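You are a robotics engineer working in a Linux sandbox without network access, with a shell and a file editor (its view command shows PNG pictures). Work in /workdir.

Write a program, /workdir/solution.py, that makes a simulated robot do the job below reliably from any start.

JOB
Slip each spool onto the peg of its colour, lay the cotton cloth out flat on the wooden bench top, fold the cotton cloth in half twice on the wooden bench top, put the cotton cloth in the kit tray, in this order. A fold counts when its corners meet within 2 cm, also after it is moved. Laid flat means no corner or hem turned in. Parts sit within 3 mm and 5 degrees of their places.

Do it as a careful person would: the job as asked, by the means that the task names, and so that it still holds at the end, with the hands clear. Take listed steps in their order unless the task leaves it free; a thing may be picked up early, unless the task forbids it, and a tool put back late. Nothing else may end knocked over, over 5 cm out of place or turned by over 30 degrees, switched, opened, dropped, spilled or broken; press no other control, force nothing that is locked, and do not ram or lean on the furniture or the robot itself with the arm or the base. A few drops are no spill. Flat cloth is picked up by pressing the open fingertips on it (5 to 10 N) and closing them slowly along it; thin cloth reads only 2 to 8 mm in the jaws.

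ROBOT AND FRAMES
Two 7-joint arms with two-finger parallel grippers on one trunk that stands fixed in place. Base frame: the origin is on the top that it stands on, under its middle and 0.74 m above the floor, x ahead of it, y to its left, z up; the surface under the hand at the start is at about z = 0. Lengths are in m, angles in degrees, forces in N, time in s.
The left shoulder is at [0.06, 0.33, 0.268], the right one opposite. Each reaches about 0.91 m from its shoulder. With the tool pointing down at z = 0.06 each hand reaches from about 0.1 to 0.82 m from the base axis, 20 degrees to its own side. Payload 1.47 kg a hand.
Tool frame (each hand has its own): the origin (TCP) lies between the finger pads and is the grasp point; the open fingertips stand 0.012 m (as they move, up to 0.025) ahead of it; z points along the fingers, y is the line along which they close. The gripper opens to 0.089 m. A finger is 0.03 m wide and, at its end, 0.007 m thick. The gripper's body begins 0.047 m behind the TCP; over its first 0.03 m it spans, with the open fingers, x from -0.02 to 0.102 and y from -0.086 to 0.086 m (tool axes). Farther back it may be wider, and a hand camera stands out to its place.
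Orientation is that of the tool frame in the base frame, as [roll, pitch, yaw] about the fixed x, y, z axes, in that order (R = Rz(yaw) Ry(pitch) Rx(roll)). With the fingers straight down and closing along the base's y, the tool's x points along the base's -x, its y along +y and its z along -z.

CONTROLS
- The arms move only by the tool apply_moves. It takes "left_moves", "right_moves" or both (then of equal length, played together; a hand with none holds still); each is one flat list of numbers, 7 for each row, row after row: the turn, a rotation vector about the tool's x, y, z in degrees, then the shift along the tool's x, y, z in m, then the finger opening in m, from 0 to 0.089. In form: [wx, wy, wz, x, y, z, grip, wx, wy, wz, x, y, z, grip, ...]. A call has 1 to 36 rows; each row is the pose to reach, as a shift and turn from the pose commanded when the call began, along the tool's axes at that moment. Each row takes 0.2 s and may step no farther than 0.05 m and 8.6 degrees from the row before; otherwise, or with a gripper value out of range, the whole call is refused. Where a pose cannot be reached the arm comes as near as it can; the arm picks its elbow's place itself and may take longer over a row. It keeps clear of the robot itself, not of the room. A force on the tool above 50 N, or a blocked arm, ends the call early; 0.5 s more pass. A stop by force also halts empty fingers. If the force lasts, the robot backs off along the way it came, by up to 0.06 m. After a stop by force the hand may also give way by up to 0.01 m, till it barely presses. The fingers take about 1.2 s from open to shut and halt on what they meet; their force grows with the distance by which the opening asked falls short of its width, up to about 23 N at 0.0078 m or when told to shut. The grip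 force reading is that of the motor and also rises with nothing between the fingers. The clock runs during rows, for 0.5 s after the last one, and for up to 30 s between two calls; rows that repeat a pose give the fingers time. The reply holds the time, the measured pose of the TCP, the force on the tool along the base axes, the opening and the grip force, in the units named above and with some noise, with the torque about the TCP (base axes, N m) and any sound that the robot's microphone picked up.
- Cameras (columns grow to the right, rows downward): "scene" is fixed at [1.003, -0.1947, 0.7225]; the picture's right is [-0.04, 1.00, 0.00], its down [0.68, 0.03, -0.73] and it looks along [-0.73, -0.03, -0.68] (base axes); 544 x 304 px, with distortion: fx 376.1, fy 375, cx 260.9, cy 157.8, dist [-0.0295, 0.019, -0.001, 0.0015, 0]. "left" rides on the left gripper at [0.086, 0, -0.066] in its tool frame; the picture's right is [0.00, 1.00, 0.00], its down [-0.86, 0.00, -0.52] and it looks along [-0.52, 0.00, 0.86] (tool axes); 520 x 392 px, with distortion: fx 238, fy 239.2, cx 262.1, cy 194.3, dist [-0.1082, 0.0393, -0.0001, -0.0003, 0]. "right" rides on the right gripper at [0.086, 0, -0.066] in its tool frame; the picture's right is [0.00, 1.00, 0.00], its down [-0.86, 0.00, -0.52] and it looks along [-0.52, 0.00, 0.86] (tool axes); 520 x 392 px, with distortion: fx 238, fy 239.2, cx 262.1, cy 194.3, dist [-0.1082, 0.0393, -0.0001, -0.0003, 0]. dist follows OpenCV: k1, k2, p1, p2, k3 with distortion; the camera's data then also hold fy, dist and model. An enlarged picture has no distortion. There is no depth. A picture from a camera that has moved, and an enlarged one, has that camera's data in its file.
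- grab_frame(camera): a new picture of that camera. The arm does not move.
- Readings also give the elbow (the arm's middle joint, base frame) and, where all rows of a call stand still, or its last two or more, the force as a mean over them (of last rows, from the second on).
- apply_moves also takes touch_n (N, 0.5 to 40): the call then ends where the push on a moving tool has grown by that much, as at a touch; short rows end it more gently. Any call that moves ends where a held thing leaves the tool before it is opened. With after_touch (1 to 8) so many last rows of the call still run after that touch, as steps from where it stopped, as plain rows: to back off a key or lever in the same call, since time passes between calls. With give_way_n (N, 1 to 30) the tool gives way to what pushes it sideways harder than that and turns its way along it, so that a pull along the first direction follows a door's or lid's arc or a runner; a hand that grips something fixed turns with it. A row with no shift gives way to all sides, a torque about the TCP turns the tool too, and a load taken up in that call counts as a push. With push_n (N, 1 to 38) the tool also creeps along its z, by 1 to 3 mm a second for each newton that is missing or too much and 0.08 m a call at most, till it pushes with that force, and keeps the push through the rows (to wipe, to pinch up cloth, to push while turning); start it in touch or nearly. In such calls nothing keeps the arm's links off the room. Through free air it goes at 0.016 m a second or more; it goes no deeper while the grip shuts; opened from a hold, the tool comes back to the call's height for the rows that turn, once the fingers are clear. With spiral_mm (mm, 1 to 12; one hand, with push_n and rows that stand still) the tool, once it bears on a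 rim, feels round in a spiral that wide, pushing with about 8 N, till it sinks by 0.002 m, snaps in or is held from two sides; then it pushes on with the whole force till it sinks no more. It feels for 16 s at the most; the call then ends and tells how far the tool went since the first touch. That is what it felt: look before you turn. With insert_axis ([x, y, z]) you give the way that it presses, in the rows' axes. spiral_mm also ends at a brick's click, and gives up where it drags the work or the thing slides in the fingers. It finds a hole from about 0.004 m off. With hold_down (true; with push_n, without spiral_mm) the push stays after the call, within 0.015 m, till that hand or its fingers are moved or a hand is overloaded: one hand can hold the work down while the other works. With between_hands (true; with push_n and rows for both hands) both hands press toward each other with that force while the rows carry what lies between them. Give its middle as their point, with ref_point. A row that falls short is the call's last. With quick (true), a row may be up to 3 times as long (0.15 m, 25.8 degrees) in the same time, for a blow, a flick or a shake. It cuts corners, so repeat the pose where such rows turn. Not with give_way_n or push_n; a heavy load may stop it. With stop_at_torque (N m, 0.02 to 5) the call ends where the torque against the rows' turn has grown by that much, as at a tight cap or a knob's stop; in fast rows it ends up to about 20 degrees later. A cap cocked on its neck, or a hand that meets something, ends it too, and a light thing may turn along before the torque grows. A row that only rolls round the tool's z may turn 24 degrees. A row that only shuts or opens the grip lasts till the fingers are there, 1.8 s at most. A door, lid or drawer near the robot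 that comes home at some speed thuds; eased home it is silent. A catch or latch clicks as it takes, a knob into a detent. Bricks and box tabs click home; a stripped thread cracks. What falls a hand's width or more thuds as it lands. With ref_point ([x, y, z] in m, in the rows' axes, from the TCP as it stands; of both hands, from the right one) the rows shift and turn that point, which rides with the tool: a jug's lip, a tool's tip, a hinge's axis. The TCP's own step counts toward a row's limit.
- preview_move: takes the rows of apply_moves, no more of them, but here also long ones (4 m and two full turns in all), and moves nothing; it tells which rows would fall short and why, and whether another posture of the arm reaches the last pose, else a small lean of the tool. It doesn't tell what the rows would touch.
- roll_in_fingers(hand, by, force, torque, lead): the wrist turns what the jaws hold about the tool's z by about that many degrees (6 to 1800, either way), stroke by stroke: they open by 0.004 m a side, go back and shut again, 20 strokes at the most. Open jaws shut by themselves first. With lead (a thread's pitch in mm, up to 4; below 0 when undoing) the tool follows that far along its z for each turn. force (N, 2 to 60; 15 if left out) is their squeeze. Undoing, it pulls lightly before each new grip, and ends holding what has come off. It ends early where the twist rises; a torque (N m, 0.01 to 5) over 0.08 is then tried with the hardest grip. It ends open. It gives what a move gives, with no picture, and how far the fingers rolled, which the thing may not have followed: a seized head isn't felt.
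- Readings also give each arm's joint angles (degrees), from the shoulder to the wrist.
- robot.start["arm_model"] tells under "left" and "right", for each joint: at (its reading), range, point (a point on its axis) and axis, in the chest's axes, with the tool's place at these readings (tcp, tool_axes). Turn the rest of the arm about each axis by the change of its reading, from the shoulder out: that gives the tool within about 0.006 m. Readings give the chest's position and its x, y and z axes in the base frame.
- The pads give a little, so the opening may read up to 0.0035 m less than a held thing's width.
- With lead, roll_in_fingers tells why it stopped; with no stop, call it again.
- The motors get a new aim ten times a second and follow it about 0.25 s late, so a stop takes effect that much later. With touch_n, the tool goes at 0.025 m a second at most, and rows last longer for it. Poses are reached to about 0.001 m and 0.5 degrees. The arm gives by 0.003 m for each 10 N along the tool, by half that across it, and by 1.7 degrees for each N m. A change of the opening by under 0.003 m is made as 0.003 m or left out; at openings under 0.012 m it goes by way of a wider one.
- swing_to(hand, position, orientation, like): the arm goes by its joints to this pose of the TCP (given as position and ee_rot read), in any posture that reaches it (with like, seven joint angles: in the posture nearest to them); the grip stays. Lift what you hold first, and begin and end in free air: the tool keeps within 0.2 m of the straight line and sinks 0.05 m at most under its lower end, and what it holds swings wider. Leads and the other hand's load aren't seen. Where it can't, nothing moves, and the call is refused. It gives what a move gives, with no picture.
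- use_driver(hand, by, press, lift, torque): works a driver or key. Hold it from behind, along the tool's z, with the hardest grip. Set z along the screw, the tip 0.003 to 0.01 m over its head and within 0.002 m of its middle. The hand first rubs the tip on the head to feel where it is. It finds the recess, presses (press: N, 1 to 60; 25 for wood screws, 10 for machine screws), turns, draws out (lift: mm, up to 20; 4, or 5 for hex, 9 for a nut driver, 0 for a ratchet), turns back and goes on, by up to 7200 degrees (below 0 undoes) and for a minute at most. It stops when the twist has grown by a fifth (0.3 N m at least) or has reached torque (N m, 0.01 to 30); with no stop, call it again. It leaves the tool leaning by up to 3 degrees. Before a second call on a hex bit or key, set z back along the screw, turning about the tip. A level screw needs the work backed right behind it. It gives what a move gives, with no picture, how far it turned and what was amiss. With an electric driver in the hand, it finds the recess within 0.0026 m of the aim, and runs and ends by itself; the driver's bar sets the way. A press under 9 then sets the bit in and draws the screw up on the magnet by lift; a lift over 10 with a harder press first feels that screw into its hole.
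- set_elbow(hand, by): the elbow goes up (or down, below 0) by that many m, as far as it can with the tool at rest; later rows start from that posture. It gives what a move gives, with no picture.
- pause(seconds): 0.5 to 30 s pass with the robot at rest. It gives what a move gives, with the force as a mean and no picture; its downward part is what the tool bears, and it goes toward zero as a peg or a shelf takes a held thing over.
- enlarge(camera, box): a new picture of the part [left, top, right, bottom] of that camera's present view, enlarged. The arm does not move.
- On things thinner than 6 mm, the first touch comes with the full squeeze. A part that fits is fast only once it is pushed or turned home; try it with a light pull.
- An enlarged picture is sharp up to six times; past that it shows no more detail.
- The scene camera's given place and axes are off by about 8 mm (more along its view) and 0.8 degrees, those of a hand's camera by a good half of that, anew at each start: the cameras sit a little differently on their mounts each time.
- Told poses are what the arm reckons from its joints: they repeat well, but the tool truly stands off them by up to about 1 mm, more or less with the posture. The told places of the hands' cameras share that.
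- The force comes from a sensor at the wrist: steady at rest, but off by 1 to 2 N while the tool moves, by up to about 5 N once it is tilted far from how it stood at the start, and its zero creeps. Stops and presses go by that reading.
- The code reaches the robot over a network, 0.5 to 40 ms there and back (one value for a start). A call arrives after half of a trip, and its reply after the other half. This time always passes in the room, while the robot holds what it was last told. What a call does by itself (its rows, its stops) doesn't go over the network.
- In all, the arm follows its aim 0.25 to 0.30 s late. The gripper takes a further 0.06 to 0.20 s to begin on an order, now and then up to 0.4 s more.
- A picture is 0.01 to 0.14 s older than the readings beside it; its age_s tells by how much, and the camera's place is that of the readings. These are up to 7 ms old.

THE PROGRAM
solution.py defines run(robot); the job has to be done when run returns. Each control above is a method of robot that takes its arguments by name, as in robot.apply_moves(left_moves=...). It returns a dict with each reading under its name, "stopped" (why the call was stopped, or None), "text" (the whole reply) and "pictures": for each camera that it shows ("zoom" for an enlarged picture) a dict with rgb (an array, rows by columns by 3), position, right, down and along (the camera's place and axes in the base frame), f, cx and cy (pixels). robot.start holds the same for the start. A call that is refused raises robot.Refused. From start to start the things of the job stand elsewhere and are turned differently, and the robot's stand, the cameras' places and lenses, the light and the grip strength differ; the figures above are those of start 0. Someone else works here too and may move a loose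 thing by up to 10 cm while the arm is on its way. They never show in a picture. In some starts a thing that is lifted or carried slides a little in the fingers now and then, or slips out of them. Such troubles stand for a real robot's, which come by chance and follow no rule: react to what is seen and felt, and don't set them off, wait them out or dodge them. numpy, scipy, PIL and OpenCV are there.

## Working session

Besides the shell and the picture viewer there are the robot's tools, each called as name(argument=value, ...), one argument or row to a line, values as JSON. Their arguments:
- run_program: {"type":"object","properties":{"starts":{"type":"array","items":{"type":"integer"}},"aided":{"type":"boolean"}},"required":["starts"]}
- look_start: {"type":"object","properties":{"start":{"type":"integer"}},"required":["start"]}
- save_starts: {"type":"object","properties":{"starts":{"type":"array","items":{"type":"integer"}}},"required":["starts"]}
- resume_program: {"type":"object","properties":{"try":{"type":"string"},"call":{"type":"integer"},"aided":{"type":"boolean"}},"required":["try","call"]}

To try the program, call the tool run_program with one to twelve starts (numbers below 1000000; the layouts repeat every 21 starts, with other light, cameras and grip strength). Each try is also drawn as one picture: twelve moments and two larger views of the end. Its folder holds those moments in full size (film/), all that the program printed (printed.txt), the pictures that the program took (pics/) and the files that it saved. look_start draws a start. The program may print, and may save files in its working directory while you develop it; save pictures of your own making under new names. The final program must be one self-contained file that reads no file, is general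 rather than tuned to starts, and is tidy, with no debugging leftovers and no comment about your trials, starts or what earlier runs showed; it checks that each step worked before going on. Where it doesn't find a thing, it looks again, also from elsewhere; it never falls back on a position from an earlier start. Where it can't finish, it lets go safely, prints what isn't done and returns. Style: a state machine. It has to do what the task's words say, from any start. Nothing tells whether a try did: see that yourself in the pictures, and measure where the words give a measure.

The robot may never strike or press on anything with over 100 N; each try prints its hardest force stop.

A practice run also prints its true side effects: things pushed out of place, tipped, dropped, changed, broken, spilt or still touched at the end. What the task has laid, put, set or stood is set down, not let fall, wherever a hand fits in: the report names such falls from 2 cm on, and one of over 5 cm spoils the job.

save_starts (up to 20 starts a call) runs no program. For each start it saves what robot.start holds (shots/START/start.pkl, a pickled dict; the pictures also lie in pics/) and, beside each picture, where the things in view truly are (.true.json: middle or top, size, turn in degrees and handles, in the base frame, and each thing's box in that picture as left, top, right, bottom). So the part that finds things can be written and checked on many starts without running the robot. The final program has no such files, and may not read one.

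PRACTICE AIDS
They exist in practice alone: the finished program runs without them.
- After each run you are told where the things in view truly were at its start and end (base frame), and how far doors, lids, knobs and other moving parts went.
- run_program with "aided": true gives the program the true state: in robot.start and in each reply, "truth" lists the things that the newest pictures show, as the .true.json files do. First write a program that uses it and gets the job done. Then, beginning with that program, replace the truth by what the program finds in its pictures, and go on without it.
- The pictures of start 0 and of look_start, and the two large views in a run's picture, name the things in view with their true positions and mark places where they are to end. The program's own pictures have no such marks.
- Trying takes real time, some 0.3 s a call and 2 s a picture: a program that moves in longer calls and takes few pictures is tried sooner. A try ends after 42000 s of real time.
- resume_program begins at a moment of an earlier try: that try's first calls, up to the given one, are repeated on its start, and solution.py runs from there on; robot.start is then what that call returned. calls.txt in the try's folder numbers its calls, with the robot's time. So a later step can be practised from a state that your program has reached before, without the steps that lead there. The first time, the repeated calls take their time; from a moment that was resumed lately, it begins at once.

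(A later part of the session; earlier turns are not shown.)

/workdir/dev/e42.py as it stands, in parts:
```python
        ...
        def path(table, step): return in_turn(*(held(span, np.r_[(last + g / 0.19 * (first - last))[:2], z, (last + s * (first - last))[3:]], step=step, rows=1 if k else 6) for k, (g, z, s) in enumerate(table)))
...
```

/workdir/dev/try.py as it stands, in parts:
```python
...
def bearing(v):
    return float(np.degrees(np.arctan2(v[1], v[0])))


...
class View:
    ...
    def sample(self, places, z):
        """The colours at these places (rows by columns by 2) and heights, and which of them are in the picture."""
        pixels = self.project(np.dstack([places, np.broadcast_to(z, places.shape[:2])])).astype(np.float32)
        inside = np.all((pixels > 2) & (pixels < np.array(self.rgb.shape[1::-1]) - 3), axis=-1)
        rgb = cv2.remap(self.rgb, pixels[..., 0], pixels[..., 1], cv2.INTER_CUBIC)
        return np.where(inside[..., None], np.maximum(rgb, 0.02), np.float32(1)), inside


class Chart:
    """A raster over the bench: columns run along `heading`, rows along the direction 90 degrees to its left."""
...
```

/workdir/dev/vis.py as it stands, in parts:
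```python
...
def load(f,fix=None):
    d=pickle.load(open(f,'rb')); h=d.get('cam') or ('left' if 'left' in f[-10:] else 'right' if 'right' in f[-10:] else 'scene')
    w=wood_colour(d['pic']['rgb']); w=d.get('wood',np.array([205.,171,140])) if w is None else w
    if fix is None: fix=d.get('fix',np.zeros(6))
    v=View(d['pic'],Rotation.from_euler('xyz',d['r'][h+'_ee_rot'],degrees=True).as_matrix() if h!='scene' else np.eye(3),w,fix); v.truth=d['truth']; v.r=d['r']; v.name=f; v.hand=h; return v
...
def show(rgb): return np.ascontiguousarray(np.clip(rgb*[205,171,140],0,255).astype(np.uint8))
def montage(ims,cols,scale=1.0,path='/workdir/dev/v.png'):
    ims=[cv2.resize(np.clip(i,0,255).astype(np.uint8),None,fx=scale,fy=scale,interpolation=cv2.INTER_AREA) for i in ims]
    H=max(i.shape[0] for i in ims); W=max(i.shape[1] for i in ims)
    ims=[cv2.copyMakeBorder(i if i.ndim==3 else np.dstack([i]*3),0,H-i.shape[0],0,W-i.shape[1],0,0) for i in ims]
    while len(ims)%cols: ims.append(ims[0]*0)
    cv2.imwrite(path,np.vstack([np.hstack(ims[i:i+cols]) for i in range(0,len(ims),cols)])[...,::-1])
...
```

```bash
cd /workdir; cat dev/hooks.py; cat dev/top.py; cat dev/vis.py; ls runs/045_start171 | head; ls runs/045_start171/pics | tail -5
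```

```text
# ---- development hooks (not part of the final program)
import os, pickle, time, traceback
START = int(os.getcwd().split('start')[-1].split('_')[0])
_LOG = open('log.txt', 'w')
def log(*a): print(' '.join(map(str, a)).replace('np.float64', '').replace('np.', ''), file=_LOG, flush=True)
def print(*a, **k):
    import builtins
    builtins.print(*a, **(k or dict(file=_LOG, flush=True)))
def mm(x): return np.round(np.asarray(x, float) * 1000).astype(int).tolist()
class Dev: t = 0; n = 0; truth = None; t0 = time.time(); tag = ''; job = None; why = None; cloth = None
def tcloth(): return Dev.cloth
def tspread():
    c = np.array(Dev.cloth['own_corners']); d = sorted(dist(a, b) for i, a in enumerate(c) for b in c[:i]); return mm([d[1], d[-1]])
def show(tag=''):
    c = tcloth()
    if c: log('TRUE', tag, 'call', Dev.n, mm(c['own_corners']), 'open', c['lies_open'], 'top', c['top_z'], 'spread', tspread())
_call = Rig.call
def _logged(self, control, **kw):
    r = _call(self, control, **kw)
    Dev.n += 1
    if r.get('truth'):
        Dev.truth = r['truth']; Dev.cloth = next((t for t in Dev.truth if 'cloth' in t['name'] and 'own_corners' in t), Dev.cloth)
    if 'left_position' in r and not r.get('pictures'):
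        opt = ' '.join(f'{k}={v}' for k, v in kw.items() if k not in ('left_moves', 'right_moves', 'like', 'position', 'orientation', 'hand', 'insert_axis'))
        Dev.t = r['time_s']
        for h in HANDS:
            if h + '_moves' in kw or kw.get('hand') == h:
                log(f"  [{Dev.n}] t={r['time_s']} {h[0]}{' swing' * (control == 'swing_to')} p={self.position(h).round(4).tolist()} o={[round(x) for x in self.pose(h)[3:6]]} F={r[h+'_force']} w={self.width(h)} gf={r[h+'_gripper_force']} j={[round(x) for x in self.joints(h)]} {opt} {'STOP '+r['stopped'][:110] if r['stopped'] else ''}")
        if 'spiral_mm' in kw: log('   TEXT', r.get('text', '')[-300:].replace('\n', ' '))
    return r
Rig.call = _logged
_view = Eyes._view
def _view2(self, hand, picture):
    v = _view(self, hand, picture)
    if type(self.rig.robot).__name__ != 'Fake' or os.environ.get('KEEP'):
        pickle.dump(dict(pic=picture, cam=hand, truth=Dev.truth, wood=v.wood, fix=self.fix[hand], r={k: x for k, x in self.rig.now.items() if k not in ('pictures', 'truth', 'text', 'arm_model')}), open(f"k{Dev.n:03d}_{Dev.tag}_{hand}.pkl", 'wb'))
    return v
Eyes._view = _view2
def explain(rig,balls):
    R=Arm.RADII; out={}
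    D=spatial.distance.cdist(balls['left'],balls['right'])-R[:,None]-R; out['arms%s'%(tuple(int(i) for i in np.unravel_index(D.argmin(),D.shape)),)]=D.min()
    out['rack']=(np.linalg.norm(np.maximum(balls['right'][:,:2]-[rig.RACK_FRONT,rig.right_edge-0.015],0),axis=1)-R).min()
    for h,own in balls.items():
        h=h[0]; out[h+'wall']=(own[:,0]-R).min()-rig.REAR_LIMIT
        out[h+'bench']=(np.linalg.norm(np.maximum(own[Arm.PALM,::2]-[rig.front,0],0),axis=1)-R[Arm.PALM]).min()
        out[h+'sway']=rig.ELBOW_SWAY-abs((own[5,:2]-own[2,:2])@perp(unit(own[11,:2]-own[2,:2])))
        D=spatial.distance.cdist(own,rig.things[:,:3])-R[:,None]-rig.things[:,3]; i,j=np.unravel_index(D.argmin(),D.shape); out[f"{h}{i}{'pole' if j<len(Rig.POLE) else 'spool' if j>=len(rig.things)-4 else 'rim'}"]=D.min()
        out[h+'self']=(np.linalg.norm(own[Arm.HAND,None]-own[:3],axis=2)-R[Arm.HAND,None]-R[:3]).min()+0.015
    k=min(out,key=out.get); return f'{k}{out[k]*1000:.0f}'
class Lazy:
    def __init__(s, *a): s.a = a
    def __repr__(s): return explain(*s.a)
_inv, _gap = Arm.inverse, Rig.gap
def _inv2(self, q, position, rot, **k):
    r = _inv(self, q, position, rot, **k)
    if r is None: Dev.why = f'IK{self.hand[0]}{mm(position)}{np.round(q).astype(int).tolist()}'.replace(' ', '')
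    return r
def _gap2(self, balls):
    v = _gap(self, balls)
    if v < 0:
        Dev.why = Lazy(self, dict(balls))
    return v
Arm.inverse, Rig.gap = _inv2, _gap2
def _state(name):
    f = getattr(Job, name)
    def g(self):
        Dev.job = self; Dev.tag = name + (str(dict(spread=0, flat=0, strip=1).get(self.form, 2)) if name == 'inspect' else ''); c0 = time.process_time()
        log('STATE', name, 't', Dev.t, 'real', round(time.time() - Dev.t0))
        if name in globals().get('STOP_AT', ()) or time.time() - Dev.t0 > globals().get('MAX_REAL', 5400): return 'end'
        try:
            r = f(self)
        except Trouble as e:
            log('TROUBLE', e, [f'{x.name}:{x.lineno}' for x in traceback.extract_tb(e.__traceback__)[1:]], Dev.why); show('trouble'); raise
        except Exception:
            log('CRASH', traceback.format_exc()); raise
        if name == 'survey':
            p = self.place; log('SURVEY', 'front', mm(self.rig.front), 'right', mm(self.rig.right_edge), 'tray', mm(p.tray.centre), 'cloth', mm(p.cloth_at), {h: (mm(x[:3]), np.degrees(x[3:]).round(2).tolist()) for h, x in p.eyes.fix.items()})
        if name == 'mount_spools': log('SPOOLS', [(mm(t['centre']), t['tilt']) for t in Dev.truth or [] if 'spool' in t['name']], 'filled', self.place.tray.filled, 'pegs', mm(list(self.place.tray.pegs.values())))
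        if name == 'feel_edge': log('FRONT', round(self.rig.front, 4))
        if name == 'inspect':
            c = self.cloth; fr = c.frame()
            log('SEEN', Dev.tag, 'area', round(c.area / SIZE ** 2, 3), 'cut', int(c.cut.sum()), fr and ('corners', mm(fr[0]), 'sides', mm(np.linalg.norm(fr[0] - np.roll(fr[0], 1, 0), axis=1)), 'gaps', mm(fr[1])), '->', r); show(Dev.tag)
        if time.process_time() - c0 > 5: log('  cpu', round(time.process_time() - c0))
        return r
    setattr(Job, name, g)
for _n in Job.LIMITS: _state(_n)
def _trace(cls, name, say):
    f = getattr(cls, name)
    def g(self, *a, **k):
        try: r = f(self, *a, **k)
        except Trouble: log(name.upper(), 'failed', say(self, None, *a, **k)); raise
        log(name.upper(), say(self, r, *a, **k)); return r
    setattr(cls, name, g)
_w = lambda s: [(s.rig.width(h), s.rig.now[h + '_gripper_force']) for h in HANDS]
_trace(Fingers, 'pinch', lambda s, r, ways, d: ({h: (mm(w['tip'][:2]), round(w['yaw']), np.round(w['lean']).tolist()) for h, w in ways.items()}, _w(s)))
_trace(Spreading, 'lay_by', lambda s, r, facing, ends: (r, facing, [(mm(ends[h].place), getattr(Dev, 'worths', {}).get(id(ends[h]), 0)) for h in HANDS], mm(s.place.cloth_at) if r else str(Dev.why)))
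_trace(Spreading, 'draw', lambda s, r, c, f, t: (r, mm(c.place), round(c.clean, 2), mm(t)))
_trace(Brink, 'clamp', lambda s, r, front, *a: (r, {h: mm(x) for h, x in front.items()}, _w(s)) if r is not False else (r, Dev.why))
_trace(Folding, 'first', lambda s, r, *a: mm(s.place.cloth_at))
_trace(Stowing, 'stow', lambda s, r, *a: (mm(s.place.tray.bay), round(bearing(s.place.tray.along)), s.rig.pose('left')[3:6].round().tolist()))
_trace(Spools, 'slip_on', lambda s, r, peg, tilt: (r, np.round(peg * 1000, 1).tolist(), tilt, round(s.height(), 4)))
_share = hanging_depth
def hanging_depth(view, left, right):
    v = _share(view, left, right); log('HANG', round(v, 3), 'span', mm(dist(left, right))); show('hang')
    pickle.dump(dict(pic=view.picture, cam='scene', truth=Dev.truth, wood=view.wood, tips=(left, right), r={}), open(f'k{Dev.n:03d}_hang_scene.pkl', 'wb')); return v
_choices = Spreading.choices
def _choices2(self, cloth):
    r = _choices(self, cloth); Dev.worths = {}
    for k, (w, a, b) in enumerate(r): Dev.worths[id(a)] = Dev.worths[id(b)] = f"{'fresh' if a.jaws < 0.045 else '#'}{k}:{w:.1f}"
    log('CHOICES', 'stale', self.stale, [(round(float(w), 1), mm(a.place), mm(b.place)) for w, a, b in r[:4]]); return r
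Spreading.choices = _choices2
_trace(Spools, 'stand_up', lambda s, r, view, colour: (colour, [(mm(t['centre']), t['tilt'], t['yaw']) for t in Dev.truth or [] if 'spool' in t['name']]))
_trace(Spools, 'take_toppled', lambda s, r, spot, axis: (r, mm(spot), round(axis), s.rig.pose(s.hand)[3:6].round().tolist(), [(mm(t['centre']), t['tilt'], t['yaw']) for t in Dev.truth or [] if 'spool' in t['name'] and t['tilt'] > 5]))
_carry = Fingers.carry
def _carry2(self, ways):
    _carry(self, ways)
    if Dev.tag in ('fold_twice', 'stow') and len(ways['left']) == 2 and max(map(self.rig.width, HANDS)) > 0.005 and type(self.rig.robot).__name__ != 'Fake':
        self.place.eyes.wide(max(HANDS, key=self.rig.width))
Fingers.carry = _carry2
_trace(Fingers, 'stroke', lambda s, r, corners, centre, pull=0.0: (r, {h: mm(c) for h, c in corners.items()}, 'pull', mm(pull), '' if r else Dev.why))
def _dragged(self, corner, f=Folding.dragged):
    r = f(self, corner); log('DRAGGED', mm(corner), round(float(r) * 1000, 1)); show('k=.82'); return r
Folding.dragged = _dragged
_carry_b = Fingers.carry
def _carry3(self, ways):
    _carry_b(self, ways)
    if Dev.tag == 'fold_twice' and len(ways['left']) == 2 and type(self.rig.robot).__name__ != 'Fake':
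        self.place.eyes.wide('right'); show('clamp' if 'by' not in ways['left'][0] else 'landed')
Fingers.carry = _carry3
# top.py RUN cols scale start:call ...   rectified top views (x up, y left) with true corners
from vis import *
run,cols,sc=sys.argv[1],int(sys.argv[2]),float(sys.argv[3]); ims=[]; half=float(os.environ.get('HALF',0.23))
for a in sys.argv[4:]:
    s,k=a.split(':'); f=glob.glob(f'/workdir/runs/{run}_start{s}/k{int(k):03d}_*.pkl')[0]; v=load(f)
    c=[t for t in v.truth if 'own_corners' in t][0]; C=np.array(c['own_corners']); mid=(C[:,:2].min(0)+C[:,:2].max(0))/2 if c['lies_open']>0.7 else np.array(c['centre'][:2])
    ch=Chart(mid,half,half/230,-90); im=show(v.sample(ch.points,0.003)[0])[::-1].copy()
    for i,p in enumerate(C):
        q=ch.pixel(p[:2]); q=(int(q[0]),int(im.shape[0]-1-q[1])); cv2.circle(im,q,3,(255,0,0),-1); cv2.putText(im,f'{i} z{round(p[2]*1000)}',(q[0]-14,q[1]-6),0,0.42,(200,0,0),1)
    cv2.putText(im,f"{a} open {c['lies_open']} top {c['top_z']}",(3,13),0,0.5,(0,0,0),1); ims.append(im)
montage(ims,cols,sc)
import pickle,glob,sys,os,numpy as np,cv2,time,json
ns={}
exec(''.join(open(f).read() for f in sorted(glob.glob('/workdir/src/*.py'))),ns); globals().update(ns)
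np.set_printoptions(precision=3,suppress=True,linewidth=200)
def load(f,fix=None):
    d=pickle.load(open(f,'rb')); h=d.get('cam') or ('left' if 'left' in f[-10:] else 'right' if 'right' in f[-10:] else 'scene')
    w=wood_colour(d['pic']['rgb']); w=d.get('wood',np.array([205.,171,140])) if w is None else w
    if fix is None: fix=d.get('fix',np.zeros(6))
    v=View(d['pic'],Rotation.from_euler('xyz',d['r'][h+'_ee_rot'],degrees=True).as_matrix() if h!='scene' else np.eye(3),w,fix); v.truth=d['truth']; v.r=d['r']; v.name=f; v.hand=h; return v
def dirs(run): return sorted(glob.glob(f'/workdir/runs/{run}_start*'),key=lambda d:int(d.split('start')[-1]))
def show(rgb): return np.ascontiguousarray(np.clip(rgb*[205,171,140],0,255).astype(np.uint8))
def montage(ims,cols,scale=1.0,path='/workdir/dev/v.png'):
    ims=[cv2.resize(np.clip(i,0,255).astype(np.uint8),None,fx=scale,fy=scale,interpolation=cv2.INTER_AREA) for i in ims]
    H=max(i.shape[0] for i in ims); W=max(i.shape[1] for i in ims)
    ims=[cv2.copyMakeBorder(i if i.ndim==3 else np.dstack([i]*3),0,H-i.shape[0],0,W-i.shape[1],0,0) for i in ims]
    while len(ims)%cols: ims.append(ims[0]*0)
    cv2.imwrite(path,np.vstack([np.hstack(ims[i:i+cols]) for i in range(0,len(ims),cols)])[...,::-1])
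if os.path.exists('/workdir/dev/v.png'): os.remove('/workdir/dev/v.png')
calls.txt
film
film.png
k003_survey_left.pkl
k004_survey_right.pkl
k007_survey_left.pkl
k008_survey_right.pkl
k011_survey_left.pkl
k012_survey_right.pkl
k014_survey_left.pkl
952_left.png
964_zoom.json
964_zoom.png
965_left.json
965_left.png
```

```bash
cd /workdir; grep -n "" runs/045_start171/log.txt | sed -n '/^.*\[2[6-9][0-9]\]/p' | cut -c1-330 | head -60
```

```text
389:  [260] t=500.5 l p=[0.4782, 0.3662, 0.27] o=[-175, 0, 0] F=[0.3, 0.1, -0.4] w=0.0884 gf=0.1 j=[-3, -11, -2, 122, 0, 69, 0]  
390:  [260] t=500.5 r p=[0.4077, -0.0893, 0.4402] o=[-180, 17, 0] F=[-0.7, -0.1, 0.0] w=0.0887 gf=0.1 j=[40, -19, 1, 106, -11, 80, 41]  
394:  [263] t=502.8 r swing p=[0.3736, -0.2091, 0.1601] o=[-159, 0, 0] F=[-0.7, 0.1, 0.0] w=0.0887 gf=0.1 j=[21, -21, 0, 150, 0, 51, 0]  
395:  [264] t=504.5 l swing p=[0.3891, 0.0901, 0.1598] o=[144, 0, 0] F=[0.3, 0.2, -0.2] w=0.0884 gf=0.0 j=[34, -7, 2, 136, 0, 50, 0]  
396:  [265] t=505.7 l p=[0.3897, 0.0897, 0.0989] o=[144, 0, 0] F=[0.4, -0.1, -0.3] w=0.0239 gf=1.3 j=[34, 0, 2, 140, 0, 39, 0]  
397:  [265] t=505.7 r p=[0.3729, -0.2087, 0.0991] o=[-159, 0, 0] F=[-0.6, -0.1, 0.0] w=0.022 gf=1.3 j=[21, -13, 0, 154, 0, 39, 0]  
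398:  [266] t=506.9 l p=[0.3896, 0.0899, 0.0331] o=[144, 0, 0] F=[0.3, 0.0, -0.3] w=0.0121 gf=0.1 j=[34, 10, 2, 142, -1, 28, 0]  
399:  [266] t=506.9 r p=[0.3742, -0.2086, 0.0326] o=[-159, 0, 0] F=[-0.7, -0.1, 0.0] w=0.0121 gf=0.1 j=[21, 0, 0, 156, 0, 24, -1]  
400:  [267] t=511.9 l p=[0.2724, 0.0905, 0.0265] o=[144, 0, 0] F=[2.2, -0.2, 5.9] w=0.0121 gf=0.1 j=[40, -2, 8, 160, 0, 22, 12] push_n=5 
401:  [267] t=511.9 r p=[0.2786, -0.21, 0.0267] o=[-159, 0, 0] F=[0.9, -0.2, 4.8] w=0.0121 gf=0.0 j=[25, -15, 5, 174, 3, 21, 5] push_n=5 
402:  [268] t=513.0 l p=[0.2714, 0.0916, 0.1079] o=[144, 0, 0] F=[0.1, 0.1, 0.1] w=0.0121 gf=0.2 j=[41, -18, 8, 157, 4, 41, 9]  
403:  [268] t=513.0 r p=[0.2778, -0.2109, 0.1075] o=[-159, -7, -3] F=[-0.6, 0.0, 0.0] w=0.0121 gf=0.1 j=[25, -28, 4, 163, 3, 52, 5]  
405:  [269] t=514.1 r p=[0.2779, -0.2107, 0.16] o=[-159, -12, -6] F=[-0.8, -0.1, -0.1] w=0.0121 gf=0.1 j=[24, -28, 4, 153, 2, 69, 5]  
406:  [270] t=515.1 l p=[0.2708, 0.092, 0.1591] o=[144, 0, 0] F=[0.0, 0.1, -0.5] w=0.0121 gf=0.1 j=[41, -25, 8, 153, 4, 52, 9]  
407:  [271] t=517.5 l swing p=[0.4785, 0.3658, 0.2701] o=[-175, 0, 0] F=[0.4, 0.0, -0.3] w=0.0121 gf=0.1 j=[-4, -11, -1, 122, 0, 69, 0]  
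408:  [272] t=519.4 r swing p=[0.3738, -0.0707, 0.4417] o=[180, 17, 0] F=[-0.7, -0.2, -0.3] w=0.0121 gf=0.1 j=[47, -21, 0, 107, -13, 82, 47]  
409:  [273] t=521.5 l p=[0.4783, 0.3672, 0.2699] o=[-175, 0, 0] F=[0.4, 0.1, -0.3] w=0.0887 gf=0.1 j=[-4, -11, -1, 122, 0, 69, 0]  
410:  [273] t=521.5 r p=[0.374, -0.071, 0.4411] o=[-180, 17, 0] F=[-0.7, 0.0, -0.2] w=0.0887 gf=0.1 j=[47, -21, -1, 107, -12, 83, 47]  
414:  [276] t=523.5 r swing p=[0.5675, -0.2147, 0.1596] o=[134, 0, 0] F=[-0.4, -0.4, 0.1] w=0.0887 gf=0.0 j=[13, 14, 0, 111, 0, 55, 59]  
415:  [277] t=525.4 l swing p=[0.2742, 0.0919, 0.16] o=[134, 0, 0] F=[0.3, 0.1, -0.2] w=0.0887 gf=0.0 j=[47, -24, 1, 152, 1, 52, 1]  
416:  [278] t=527.0 l p=[0.2759, 0.091, 0.0991] o=[134, 0, 0] F=[0.3, 0.0, -0.2] w=0.0 gf=12.8 j=[46, -16, 2, 157, 1, 39, 1]  
417:  [278] t=527.0 r p=[0.5677, -0.2139, 0.0998] o=[134, 0, 0] F=[-0.7, 0.0, -0.1] w=0.0 gf=15.9 j=[13, 19, 0, 115, 0, 46, 59]  
418:  [279] t=528.7 l p=[0.2554, 0.1125, 0.0329] o=[134, 0, 0] F=[0.2, 0.2, -0.2] w=0.0 gf=18.7 j=[46, -8, 2, 165, 1, 23, 1]  
419:  [279] t=528.7 r p=[0.5863, -0.2347, 0.0318] o=[134, 0, 0] F=[-0.7, 0.0, -0.2] w=0.0 gf=18.8 j=[11, 29, -1, 113, 1, 38, 56]  
420:  [280] t=530.9 l p=[0.2565, 0.1114, 0.0255] o=[134, 0, 0] F=[-1.6, 0.3, 7.7] w=0.0 gf=18.8 j=[46, -6, 2, 165, 1, 21, 1] push_n=5 
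421:  [280] t=530.9 r p=[0.5878, -0.2341, 0.0257] o=[134, 0, 0] F=[-2.0, -0.4, 4.9] w=0.0 gf=18.3 j=[11, 30, -1, 113, 1, 37, 56] push_n=5 
422:  [281] t=532.1 l p=[0.2556, 0.1118, 0.1082] o=[134, 0, 0] F=[0.7, -0.1, -0.3] w=0.0 gf=18.9 j=[46, -24, 2, 162, 2, 42, 1]  
423:  [281] t=532.1 r p=[0.5866, -0.2344, 0.1067] o=[134, 0, 0] F=[-0.8, -0.1, -0.2] w=0.0 gf=18.6 j=[11, 21, -1, 111, 1, 48, 56]  
425:  [282] t=535.3 l p=[0.5701, 0.0754, 0.0999] o=[-136, 0, 0] F=[0.3, 0.2, 0.1] w=0.0 gf=18.5 j=[32, 27, -6, 102, 4, 50, 68]  
426:  [282] t=535.3 r p=[0.2771, -0.2112, 0.1024] o=[-135, -8, -9] F=[-0.7, -0.4, 0.0] w=0.0 gf=19.2 j=[23, -23, 8, 160, 0, 54, -15]  
427:  [283] t=537.0 l p=[0.5904, 0.097, 0.0326] o=[-136, 0, 0] F=[0.3, -0.1, -0.2] w=0.0 gf=19.3 j=[31, 36, -8, 101, 6, 43, 64]  
428:  [283] t=537.0 r p=[0.2567, -0.2302, 0.0337] o=[-135, -8, -8] F=[-0.5, 0.0, 0.0] w=0.0 gf=19.0 j=[22, -15, 8, 169, -2, 37, -14]  
429:  [284] t=540.0 l p=[0.5995, 0.1035, 0.0255] o=[-136, 0, 0] F=[-1.5, -0.4, 5.8] w=0.0 gf=18.4 j=[29, 37, -8, 100, 7, 43, 62] push_n=5 
430:  [284] t=540.0 r p=[0.2481, -0.2393, 0.0273] o=[-135, -8, -8] F=[0.4, 0.8, 5.4] w=0.0 gf=18.3 j=[22, -16, 8, 172, -2, 36, -15] push_n=5 
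431:  [285] t=541.2 l p=[0.5993, 0.1052, 0.1061] o=[-136, 0, 0] F=[0.2, 0.2, -0.6] w=0.0 gf=19.1 j=[30, 30, -9, 98, 5, 53, 63]  
432:  [285] t=541.2 r p=[0.2474, -0.2401, 0.109] o=[-135, -14, -11] F=[-0.6, 0.1, -0.3] w=0.0 gf=18.2 j=[22, -28, 7, 162, 0, 63, -17]  
435:  [286] t=542.2 r p=[0.2472, -0.2399, 0.1595] o=[-135, -19, -14] F=[-0.4, 0.0, 0.0] w=0.0 gf=18.0 j=[22, -27, 7, 153, -1, 78, -17]  
436:  [287] t=543.3 l p=[0.5997, 0.1045, 0.1602] o=[-136, 0, 0] F=[0.3, 0.1, -0.4] w=0.0 gf=18.6 j=[30, 26, -9, 94, 4, 60, 64]  
437:  [288] t=545.3 l swing p=[0.4778, 0.3665, 0.2702] o=[-175, 0, 0] F=[0.3, 0.1, -0.2] w=0.0 gf=18.6 j=[-4, -11, -1, 122, 0, 69, 0]  
438:  [289] t=547.4 r swing p=[0.359, -0.0623, 0.4418] o=[180, 17, 0] F=[-0.8, 0.0, -0.3] w=0.0 gf=18.7 j=[47, -21, 2, 107, -12, 83, 49]  
439:  [290] t=548.7 l p=[0.4783, 0.3665, 0.2704] o=[-175, 0, 0] F=[0.2, 0.1, -0.3] w=0.0868 gf=0.1 j=[-4, -11, -1, 122, 0, 69, 0]  
440:  [290] t=548.7 r p=[0.3591, -0.0624, 0.4413] o=[180, 17, 0] F=[-0.8, 0.1, -0.2] w=0.086 gf=0.0 j=[47, -22, 2, 107, -12, 83, 49]  
445:  [293] t=551.5 r swing p=[0.5865, 0.072, 0.1596] o=[178, 0, 0] F=[-0.6, -0.2, -0.2] w=0.0884 gf=0.1 j=[38, 43, 0, 66, 0, 71, 40]  
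446:  [294] t=553.3 l swing p=[0.2691, 0.0846, 0.1601] o=[178, 0, 0] F=[0.5, 0.1, -0.4] w=0.0887 gf=0.1 j=[48, -24, 2, 152, 1, 52, 47]  
447:  [295] t=554.4 l p=[0.2703, 0.0851, 0.0978] o=[178, 0, 0] F=[0.2, -0.1, -0.2] w=0.05 gf=0.1 j=[47, -15, 2, 157, 1, 39, 46]  
448:  [295] t=554.4 r p=[0.5869, 0.0726, 0.0972] o=[178, 0, 0] F=[-0.6, 0.0, -0.2] w=0.0497 gf=0.2 j=[38, 46, 0, 71, 0, 63, 40]  
449:  [296] t=555.6 l p=[0.2699, 0.0847, 0.031] o=[178, 0, 0] F=[0.4, 0.2, -0.4] w=0.05 gf=0.0 j=[46, -2, 4, 159, 0, 23, 48]  
450:  [296] t=555.6 r p=[0.5876, 0.0725, 0.031] o=[178, 0, 0] F=[-0.8, -0.1, -0.2] w=0.0497 gf=0.1 j=[38, 52, 0, 73, 0, 55, 40]  
451:  [297] t=562.1 l p=[0.2719, 0.0832, 0.0265] o=[178, 0, 0] F=[1.6, 0.4, 7.7] w=0.002 gf=22.7 j=[46, -1, 4, 159, 0, 21, 48] push_n=7 
452:  [297] t=562.1 r p=[0.5894, 0.0724, 0.0263] o=[177, 0, 0] F=[-1.3, -1.7, 6.9] w=0.0023 gf=6.9 j=[37, 52, 0, 74, 0, 54, 40] push_n=7 
453:  [298] t=563.1 l p=[0.2698, 0.0846, 0.0369] o=[178, 0, 0] F=[0.4, 0.0, -0.3] w=0.002 gf=22.9 j=[46, -4, 4, 159, 0, 24, 47]  
454:  [298] t=563.1 r p=[0.5868, 0.0722, 0.034] o=[177, 0, 0] F=[-0.6, -0.1, -0.3] w=0.0023 gf=7.2 j=[37, 51, 0, 74, 0, 55, 40]  
456:  [299] t=566.8 l p=[0.3485, 0.036, 0.3752] o=[90, 0, 0] F=[0.4, 0.1, -0.4] w=0.002 gf=22.8 j=[60, -13, -12, 106, -3, 86, -42]  
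457:  [299] t=566.8 r p=[0.3505, -0.2534, 0.3763] o=[90, -6, -2] F=[-0.6, 0.2, -0.2] w=0.0023 gf=7.3 j=[26, -28, -8, 118, -3, 96, 109]  
```

```bash
cd /workdir/dev; ls ../runs/045_start171/k*inspect* | tr '\n' ' ' | sed 's#../runs/045_start171/##g' | cut -c1-1800; cat > /tmp/z.py <<'E'
import sys; sys.path.insert(0,'/workdir/dev')
from vis import *
ims=[]
for k in (291,343,391,487):
    f=glob.glob(f'/workdir/runs/045_start171/k{k:03d}_*.pkl')[0]; v=load(f)
    c=[t for t in v.truth if 'own_corners' in t][0]; C=np.array(c['own_corners'])[:,:2]
    mid=(C[2]+C[3])/2; 
    ch=Chart(mid,0.1,0.1/230,bearing(C[3]-C[2])); ims.append(show(v.sample(ch.points,0.003)[0])[::-1].copy())
montage(ims,2,1)
E
python3 /tmp/z.py; grep SEEN ../runs/045_start171/log.txt | tail -45 | cut -c1-220
```

```text
k077_inspect0_right.pkl k078_inspect0_left.pkl k087_inspect0_right.pkl k088_inspect0_left.pkl k106_inspect0_right.pkl k107_inspect0_left.pkl k125_inspect0_right.pkl k126_inspect0_left.pkl k144_inspect0_right.pkl k145_inspect0_left.pkl k162_inspect0_right.pkl k163_inspect0_left.pkl k181_inspect0_right.pkl k182_inspect0_left.pkl k199_inspect0_right.pkl k200_inspect0_left.pkl k212_inspect0_right.pkl k213_inspect0_left.pkl k230_inspect0_right.pkl k231_inspect0_left.pkl k243_inspect0_right.pkl k244_inspect0_left.pkl k261_inspect0_right.pkl k262_inspect0_left.pkl k274_inspect0_right.pkl k275_inspect0_left.pkl k291_inspect0_right.pkl k292_inspect0_left.pkl k309_inspect0_right.pkl k310_inspect0_left.pkl k322_inspect0_right.pkl k323_inspect0_left.pkl k343_inspect0_right.pkl k344_inspect0_left.pkl k361_inspect0_right.pkl k362_inspect0_left.pkl k374_inspect0_right.pkl k375_inspect0_left.pkl k391_inspect0_right.pkl k392_inspect0_left.pkl k409_inspect0_right.pkl k410_inspect0_left.pkl k422_inspect0_right.pkl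 k423_inspect0_left.pkl k439_inspect0_right.pkl k440_inspect0_left.pkl k457_inspect0_right.pkl k458_inspect0_left.pkl k470_inspect0_right.pkl k471_inspect0_left.pkl k487_inspect0_right.pkl k488_inspect0_left.pkl k505_inspect0_right.pkl k506_inspect0_left.pkl k518_inspect0_right.pkl k519_inspect0_left.pkl k535_inspect0_right.pkl k536_inspect0_left.pkl k553_inspect0_right.pkl k554_inspect0_left.pkl k566_inspect0_right.pkl k567_inspect0_left.pkl k583_inspect0_right.pkl k584_inspect0_left.pkl k597_inspect0_right.pkl k598_inspect0_left.pkl k610_inspect0_right.pkl k611_inspect0_left.pkl k628_inspect0_right.pkl k629_inspect0_left.pkl k641_inspect0_right.pkl k642_inspect0_left.pkl k658_inspect0_right.pkl k659_inspect0_left.pkl k672_inspect0_right.pkl k673_inspect0_left.pkl k685_inspect0_
SEEN inspect0 area 0.946 cut 0 ('corners', [[603, -299], [603, 63], [252, 66], [259, -263]], 'sides', [347, 363, 352, 328], 'gaps', [12, 6, 3, 1]) -> spread
SEEN inspect0 area 0.749 cut 0 ('corners', [[623, -267], [624, 69], [357, 75], [333, -270]], 'sides', [290, 336, 267, 346], 'gaps', [2, 2, 16, 11]) -> haul
SEEN inspect0 area 0.947 cut 0 ('corners', [[606, -253], [590, 94], [248, 68], [246, -271]], 'sides', [360, 348, 343, 339], 'gaps', [4, 7, 15, 8]) -> spread
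SEEN inspect0 area 0.756 cut 0 ('corners', [[626, -258], [627, 91], [366, 120], [344, -233]], 'sides', [284, 349, 262, 353], 'gaps', [4, 2, 7, 4]) -> haul
SEEN inspect0 area 0.955 cut 0 ('corners', [[594, -242], [598, 104], [249, 119], [252, -235]], 'sides', [342, 345, 349, 354], 'gaps', [3, 6, 5, 0]) -> smooth
SEEN inspect0 area 0.965 cut 0 ('corners', [[588, -246], [604, 103], [254, 117], [247, -239]], 'sides', [342, 349, 350, 356], 'gaps', [1, 4, 5, 0]) -> spread
SEEN inspect0 area 0.759 cut 0 ('corners', [[623, -240], [624, 87], [340, 84], [346, -265]], 'sides', [278, 327, 284, 349], 'gaps', [1, 1, 1, 1]) -> haul
SEEN inspect0 area 0.954 cut 0 ('corners', [[598, -261], [607, 80], [252, 86], [249, -255]], 'sides', [349, 341, 355, 341], 'gaps', [1, 6, 1, 1]) -> smooth
SEEN inspect0 area 0.954 cut 0 ('corners', [[598, -261], [607, 80], [252, 86], [249, -256]], 'sides', [348, 342, 355, 342], 'gaps', [1, 6, 1, 2]) -> spread
SEEN inspect0 area 0.737 cut 0 ('corners', [[627, -264], [622, 82], [353, 85], [357, -259]], 'sides', [269, 346, 269, 344], 'gaps', [1, 1, 4, 0]) -> haul
SEEN inspect0 area 0.959 cut 0 ('corners', [[604, -278], [605, 79], [260, 85], [256, -258]], 'sides', [349, 357, 346, 343], 'gaps', [7, 4, 3, 1]) -> smooth
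SEEN inspect0 area 0.95 cut 0 ('corners', [[600, -273], [613, 83], [268, 86], [257, -256]], 'sides', [343, 357, 344, 342], 'gaps', [4, 2, 3, 1]) -> spread
SEEN inspect0 area 0.753 cut 0 ('corners', [[623, -259], [624, 68], [351, 93], [337, -258]], 'sides', [286, 327, 274, 351], 'gaps', [2, 3, 17, 6]) -> haul
SEEN inspect0 area 0.956 cut 0 ('corners', [[607, -255], [598, 89], [252, 86], [250, -259]], 'sides', [357, 344, 346, 345], 'gaps', [3, 6, 10, 3]) -> smooth
SEEN inspect0 area 0.957 cut 0 ('corners', [[607, -254], [599, 90], [253, 86], [251, -259]], 'sides', [356, 345, 346, 345], 'gaps', [3, 6, 10, 3]) -> spread
SEEN inspect0 area 0.789 cut 0 ('corners', [[622, -264], [625, 84], [342, 96], [339, -258]], 'sides', [283, 348, 284, 354], 'gaps', [2, 0, 3, 3]) -> haul
SEEN inspect0 area 0.959 cut 0 ('corners', [[594, -262], [602, 83], [250, 95], [252, -259]], 'sides', [342, 345, 351, 354], 'gaps', [3, 5, 2, 1]) -> smooth
SEEN inspect0 area 0.964 cut 0 ('corners', [[592, -265], [604, 84], [253, 96], [251, -258]], 'sides', [340, 350, 352, 354], 'gaps', [3, 4, 3, 1]) -> spread
SEEN inspect0 area 0.76 cut 0 ('corners', [[624, -251], [627, 78], [345, 81], [345, -272]], 'sides', [279, 329, 282, 353], 'gaps', [4, 2, 2, 6]) -> haul
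SEEN inspect0 area 0.963 cut 0 ('corners', [[596, -275], [608, 74], [253, 82], [247, -259]], 'sides', [349, 349, 356, 341], 'gaps', [3, 6, 2, 1]) -> smooth
SEEN inspect0 area 0.958 cut 0 ('corners', [[596, -274], [609, 75], [255, 79], [248, -260]], 'sides', [349, 348, 354, 340], 'gaps', [3, 4, 1, 1]) -> spread
SEEN inspect0 area 0.735 cut 0 ('corners', [[627, -266], [622, 79], [356, 81], [357, -265]], 'sides', [270, 345, 267, 346], 'gaps', [4, 1, 2, 1]) -> haul
SEEN inspect0 area 0.958 cut 0 ('corners', [[607, -277], [602, 79], [261, 81], [256, -264]], 'sides', [351, 356, 341, 346], 'gaps', [6, 7, 2, 2]) -> smooth
SEEN inspect0 area 0.959 cut 0 ('corners', [[602, -279], [607, 80], [265, 83], [257, -263]], 'sides', [346, 358, 343, 346], 'gaps', [5, 4, 3, 2]) -> spread
SEEN inspect0 area 0.76 cut 0 ('corners', [[623, -255], [624, 77], [339, 73], [347, -274]], 'sides', [277, 332, 285, 347], 'gaps', [0, 1, 4, 3]) -> haul
SEEN inspect0 area 0.96 cut 0 ('corners', [[601, -273], [605, 75], [249, 74], [252, -264]], 'sides', [349, 349, 356, 338], 'gaps', [5, 5, 3, 1]) -> spread
SEEN inspect0 area 0.751 cut 0 ('corners', [[623, -271], [624, 77], [358, 87], [342, -257]], 'sides', [281, 348, 266, 344], 'gaps', [4, 2, 2, 4]) -> haul
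SEEN inspect0 area 0.953 cut 0 ('corners', [[616, -261], [603, 92], [261, 87], [269, -259]], 'sides', [348, 354, 342, 346], 'gaps', [8, 6, 2, 4]) -> smooth
SEEN inspect0 area 0.958 cut 0 ('corners', [[613, -262], [609, 95], [266, 89], [266, -257]], 'sides', [347, 357, 343, 346], 'gaps', [6, 3, 3, 2]) -> spread
SEEN inspect0 area 0.759 cut 0 ('corners', [[623, -253], [624, 78], [339, 76], [346, -271]], 'sides', [278, 330, 285, 347], 'gaps', [0, 1, 3, 3]) -> haul
SEEN inspect0 area 0.964 cut 0 ('corners', [[604, -272], [609, 78], [252, 76], [253, -258]], 'sides', [351, 350, 357, 334], 'gaps', [3, 5, 2, 1]) -> spread
SEEN inspect0 area 0.76 cut 0 ('corners', [[622, -269], [624, 85], [357, 90], [342, -255]], 'sides', [281, 354, 267, 345], 'gaps', [4, 1, 2, 3]) -> haul
SEEN inspect0 area 0.958 cut 0 ('corners', [[613, -262], [603, 93], [259, 92], [266, -254]], 'sides', [348, 355, 344, 346], 'gaps', [4, 4, 3, 4]) -> smooth
SEEN inspect0 area 0.956 cut 0 ('corners', [[610, -259], [611, 98], [267, 93], [264, -251]], 'sides', [346, 357, 344, 344], 'gaps', [3, 3, 2, 2]) -> spread
SEEN inspect0 area 0.757 cut 0 ('corners', [[623, -261], [624, 68], [348, 91], [340, -260]], 'sides', [284, 330, 276, 352], 'gaps', [2, 3, 17, 3]) -> haul
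SEEN inspect0 area 0.96 cut 0 ('corners', [[608, -256], [601, 87], [252, 84], [252, -261]], 'sides', [356, 344, 349, 345], 'gaps', [3, 6, 8, 2]) -> smooth
SEEN inspect0 area 0.96 cut 0 ('corners', [[609, -257], [601, 86], [253, 86], [253, -261]], 'sides', [356, 344, 348, 346], 'gaps', [3, 6, 10, 2]) -> spread
SEEN inspect0 area 0.791 cut 0 ('corners', [[623, -265], [625, 84], [340, 93], [339, -260]], 'sides', [284, 349, 284, 353], 'gaps', [3, 2, 3, 3]) -> haul
SEEN inspect0 area 0.963 cut 0 ('corners', [[593, -266], [602, 80], [251, 94], [250, -261]], 'sides', [342, 346, 352, 355], 'gaps', [3, 5, 2, 2]) -> smooth
SEEN inspect0 area 0.967 cut 0 ('corners', [[590, -270], [605, 80], [254, 94], [248, -261]], 'sides', [341, 350, 352, 355], 'gaps', [3, 5, 3, 2]) -> spread
SEEN inspect0 area 0.764 cut 0 ('corners', [[623, -249], [624, 83], [338, 80], [347, -270]], 'sides', [277, 332, 285, 350], 'gaps', [1, 1, 3, 4]) -> haul
SEEN inspect0 area 0.963 cut 0 ('corners', [[598, -272], [607, 76], [252, 82], [249, -260]], 'sides', [349, 349, 355, 342], 'gaps', [4, 6, 2, 1]) -> smooth
SEEN inspect0 area 0.959 cut 0 ('corners', [[597, -272], [609, 75], [255, 79], [248, -261]], 'sides', [349, 348, 354, 341], 'gaps', [4, 4, 1, 2]) -> spread
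SEEN inspect0 area 0.758 cut 0 ('corners', [[624, -264], [629, 85], [348, 81], [361, -272]], 'sides', [264, 349, 281, 354], 'gaps', [2, 3, 6, 2]) -> haul
SEEN inspect0 area 0.962 cut 0 ('corners', [[593, -271], [600, 76], [249, 84], [250, -271]], 'sides', [344, 347, 351, 355], 'gaps', [5, 4, 4, 3]) -> smooth
```

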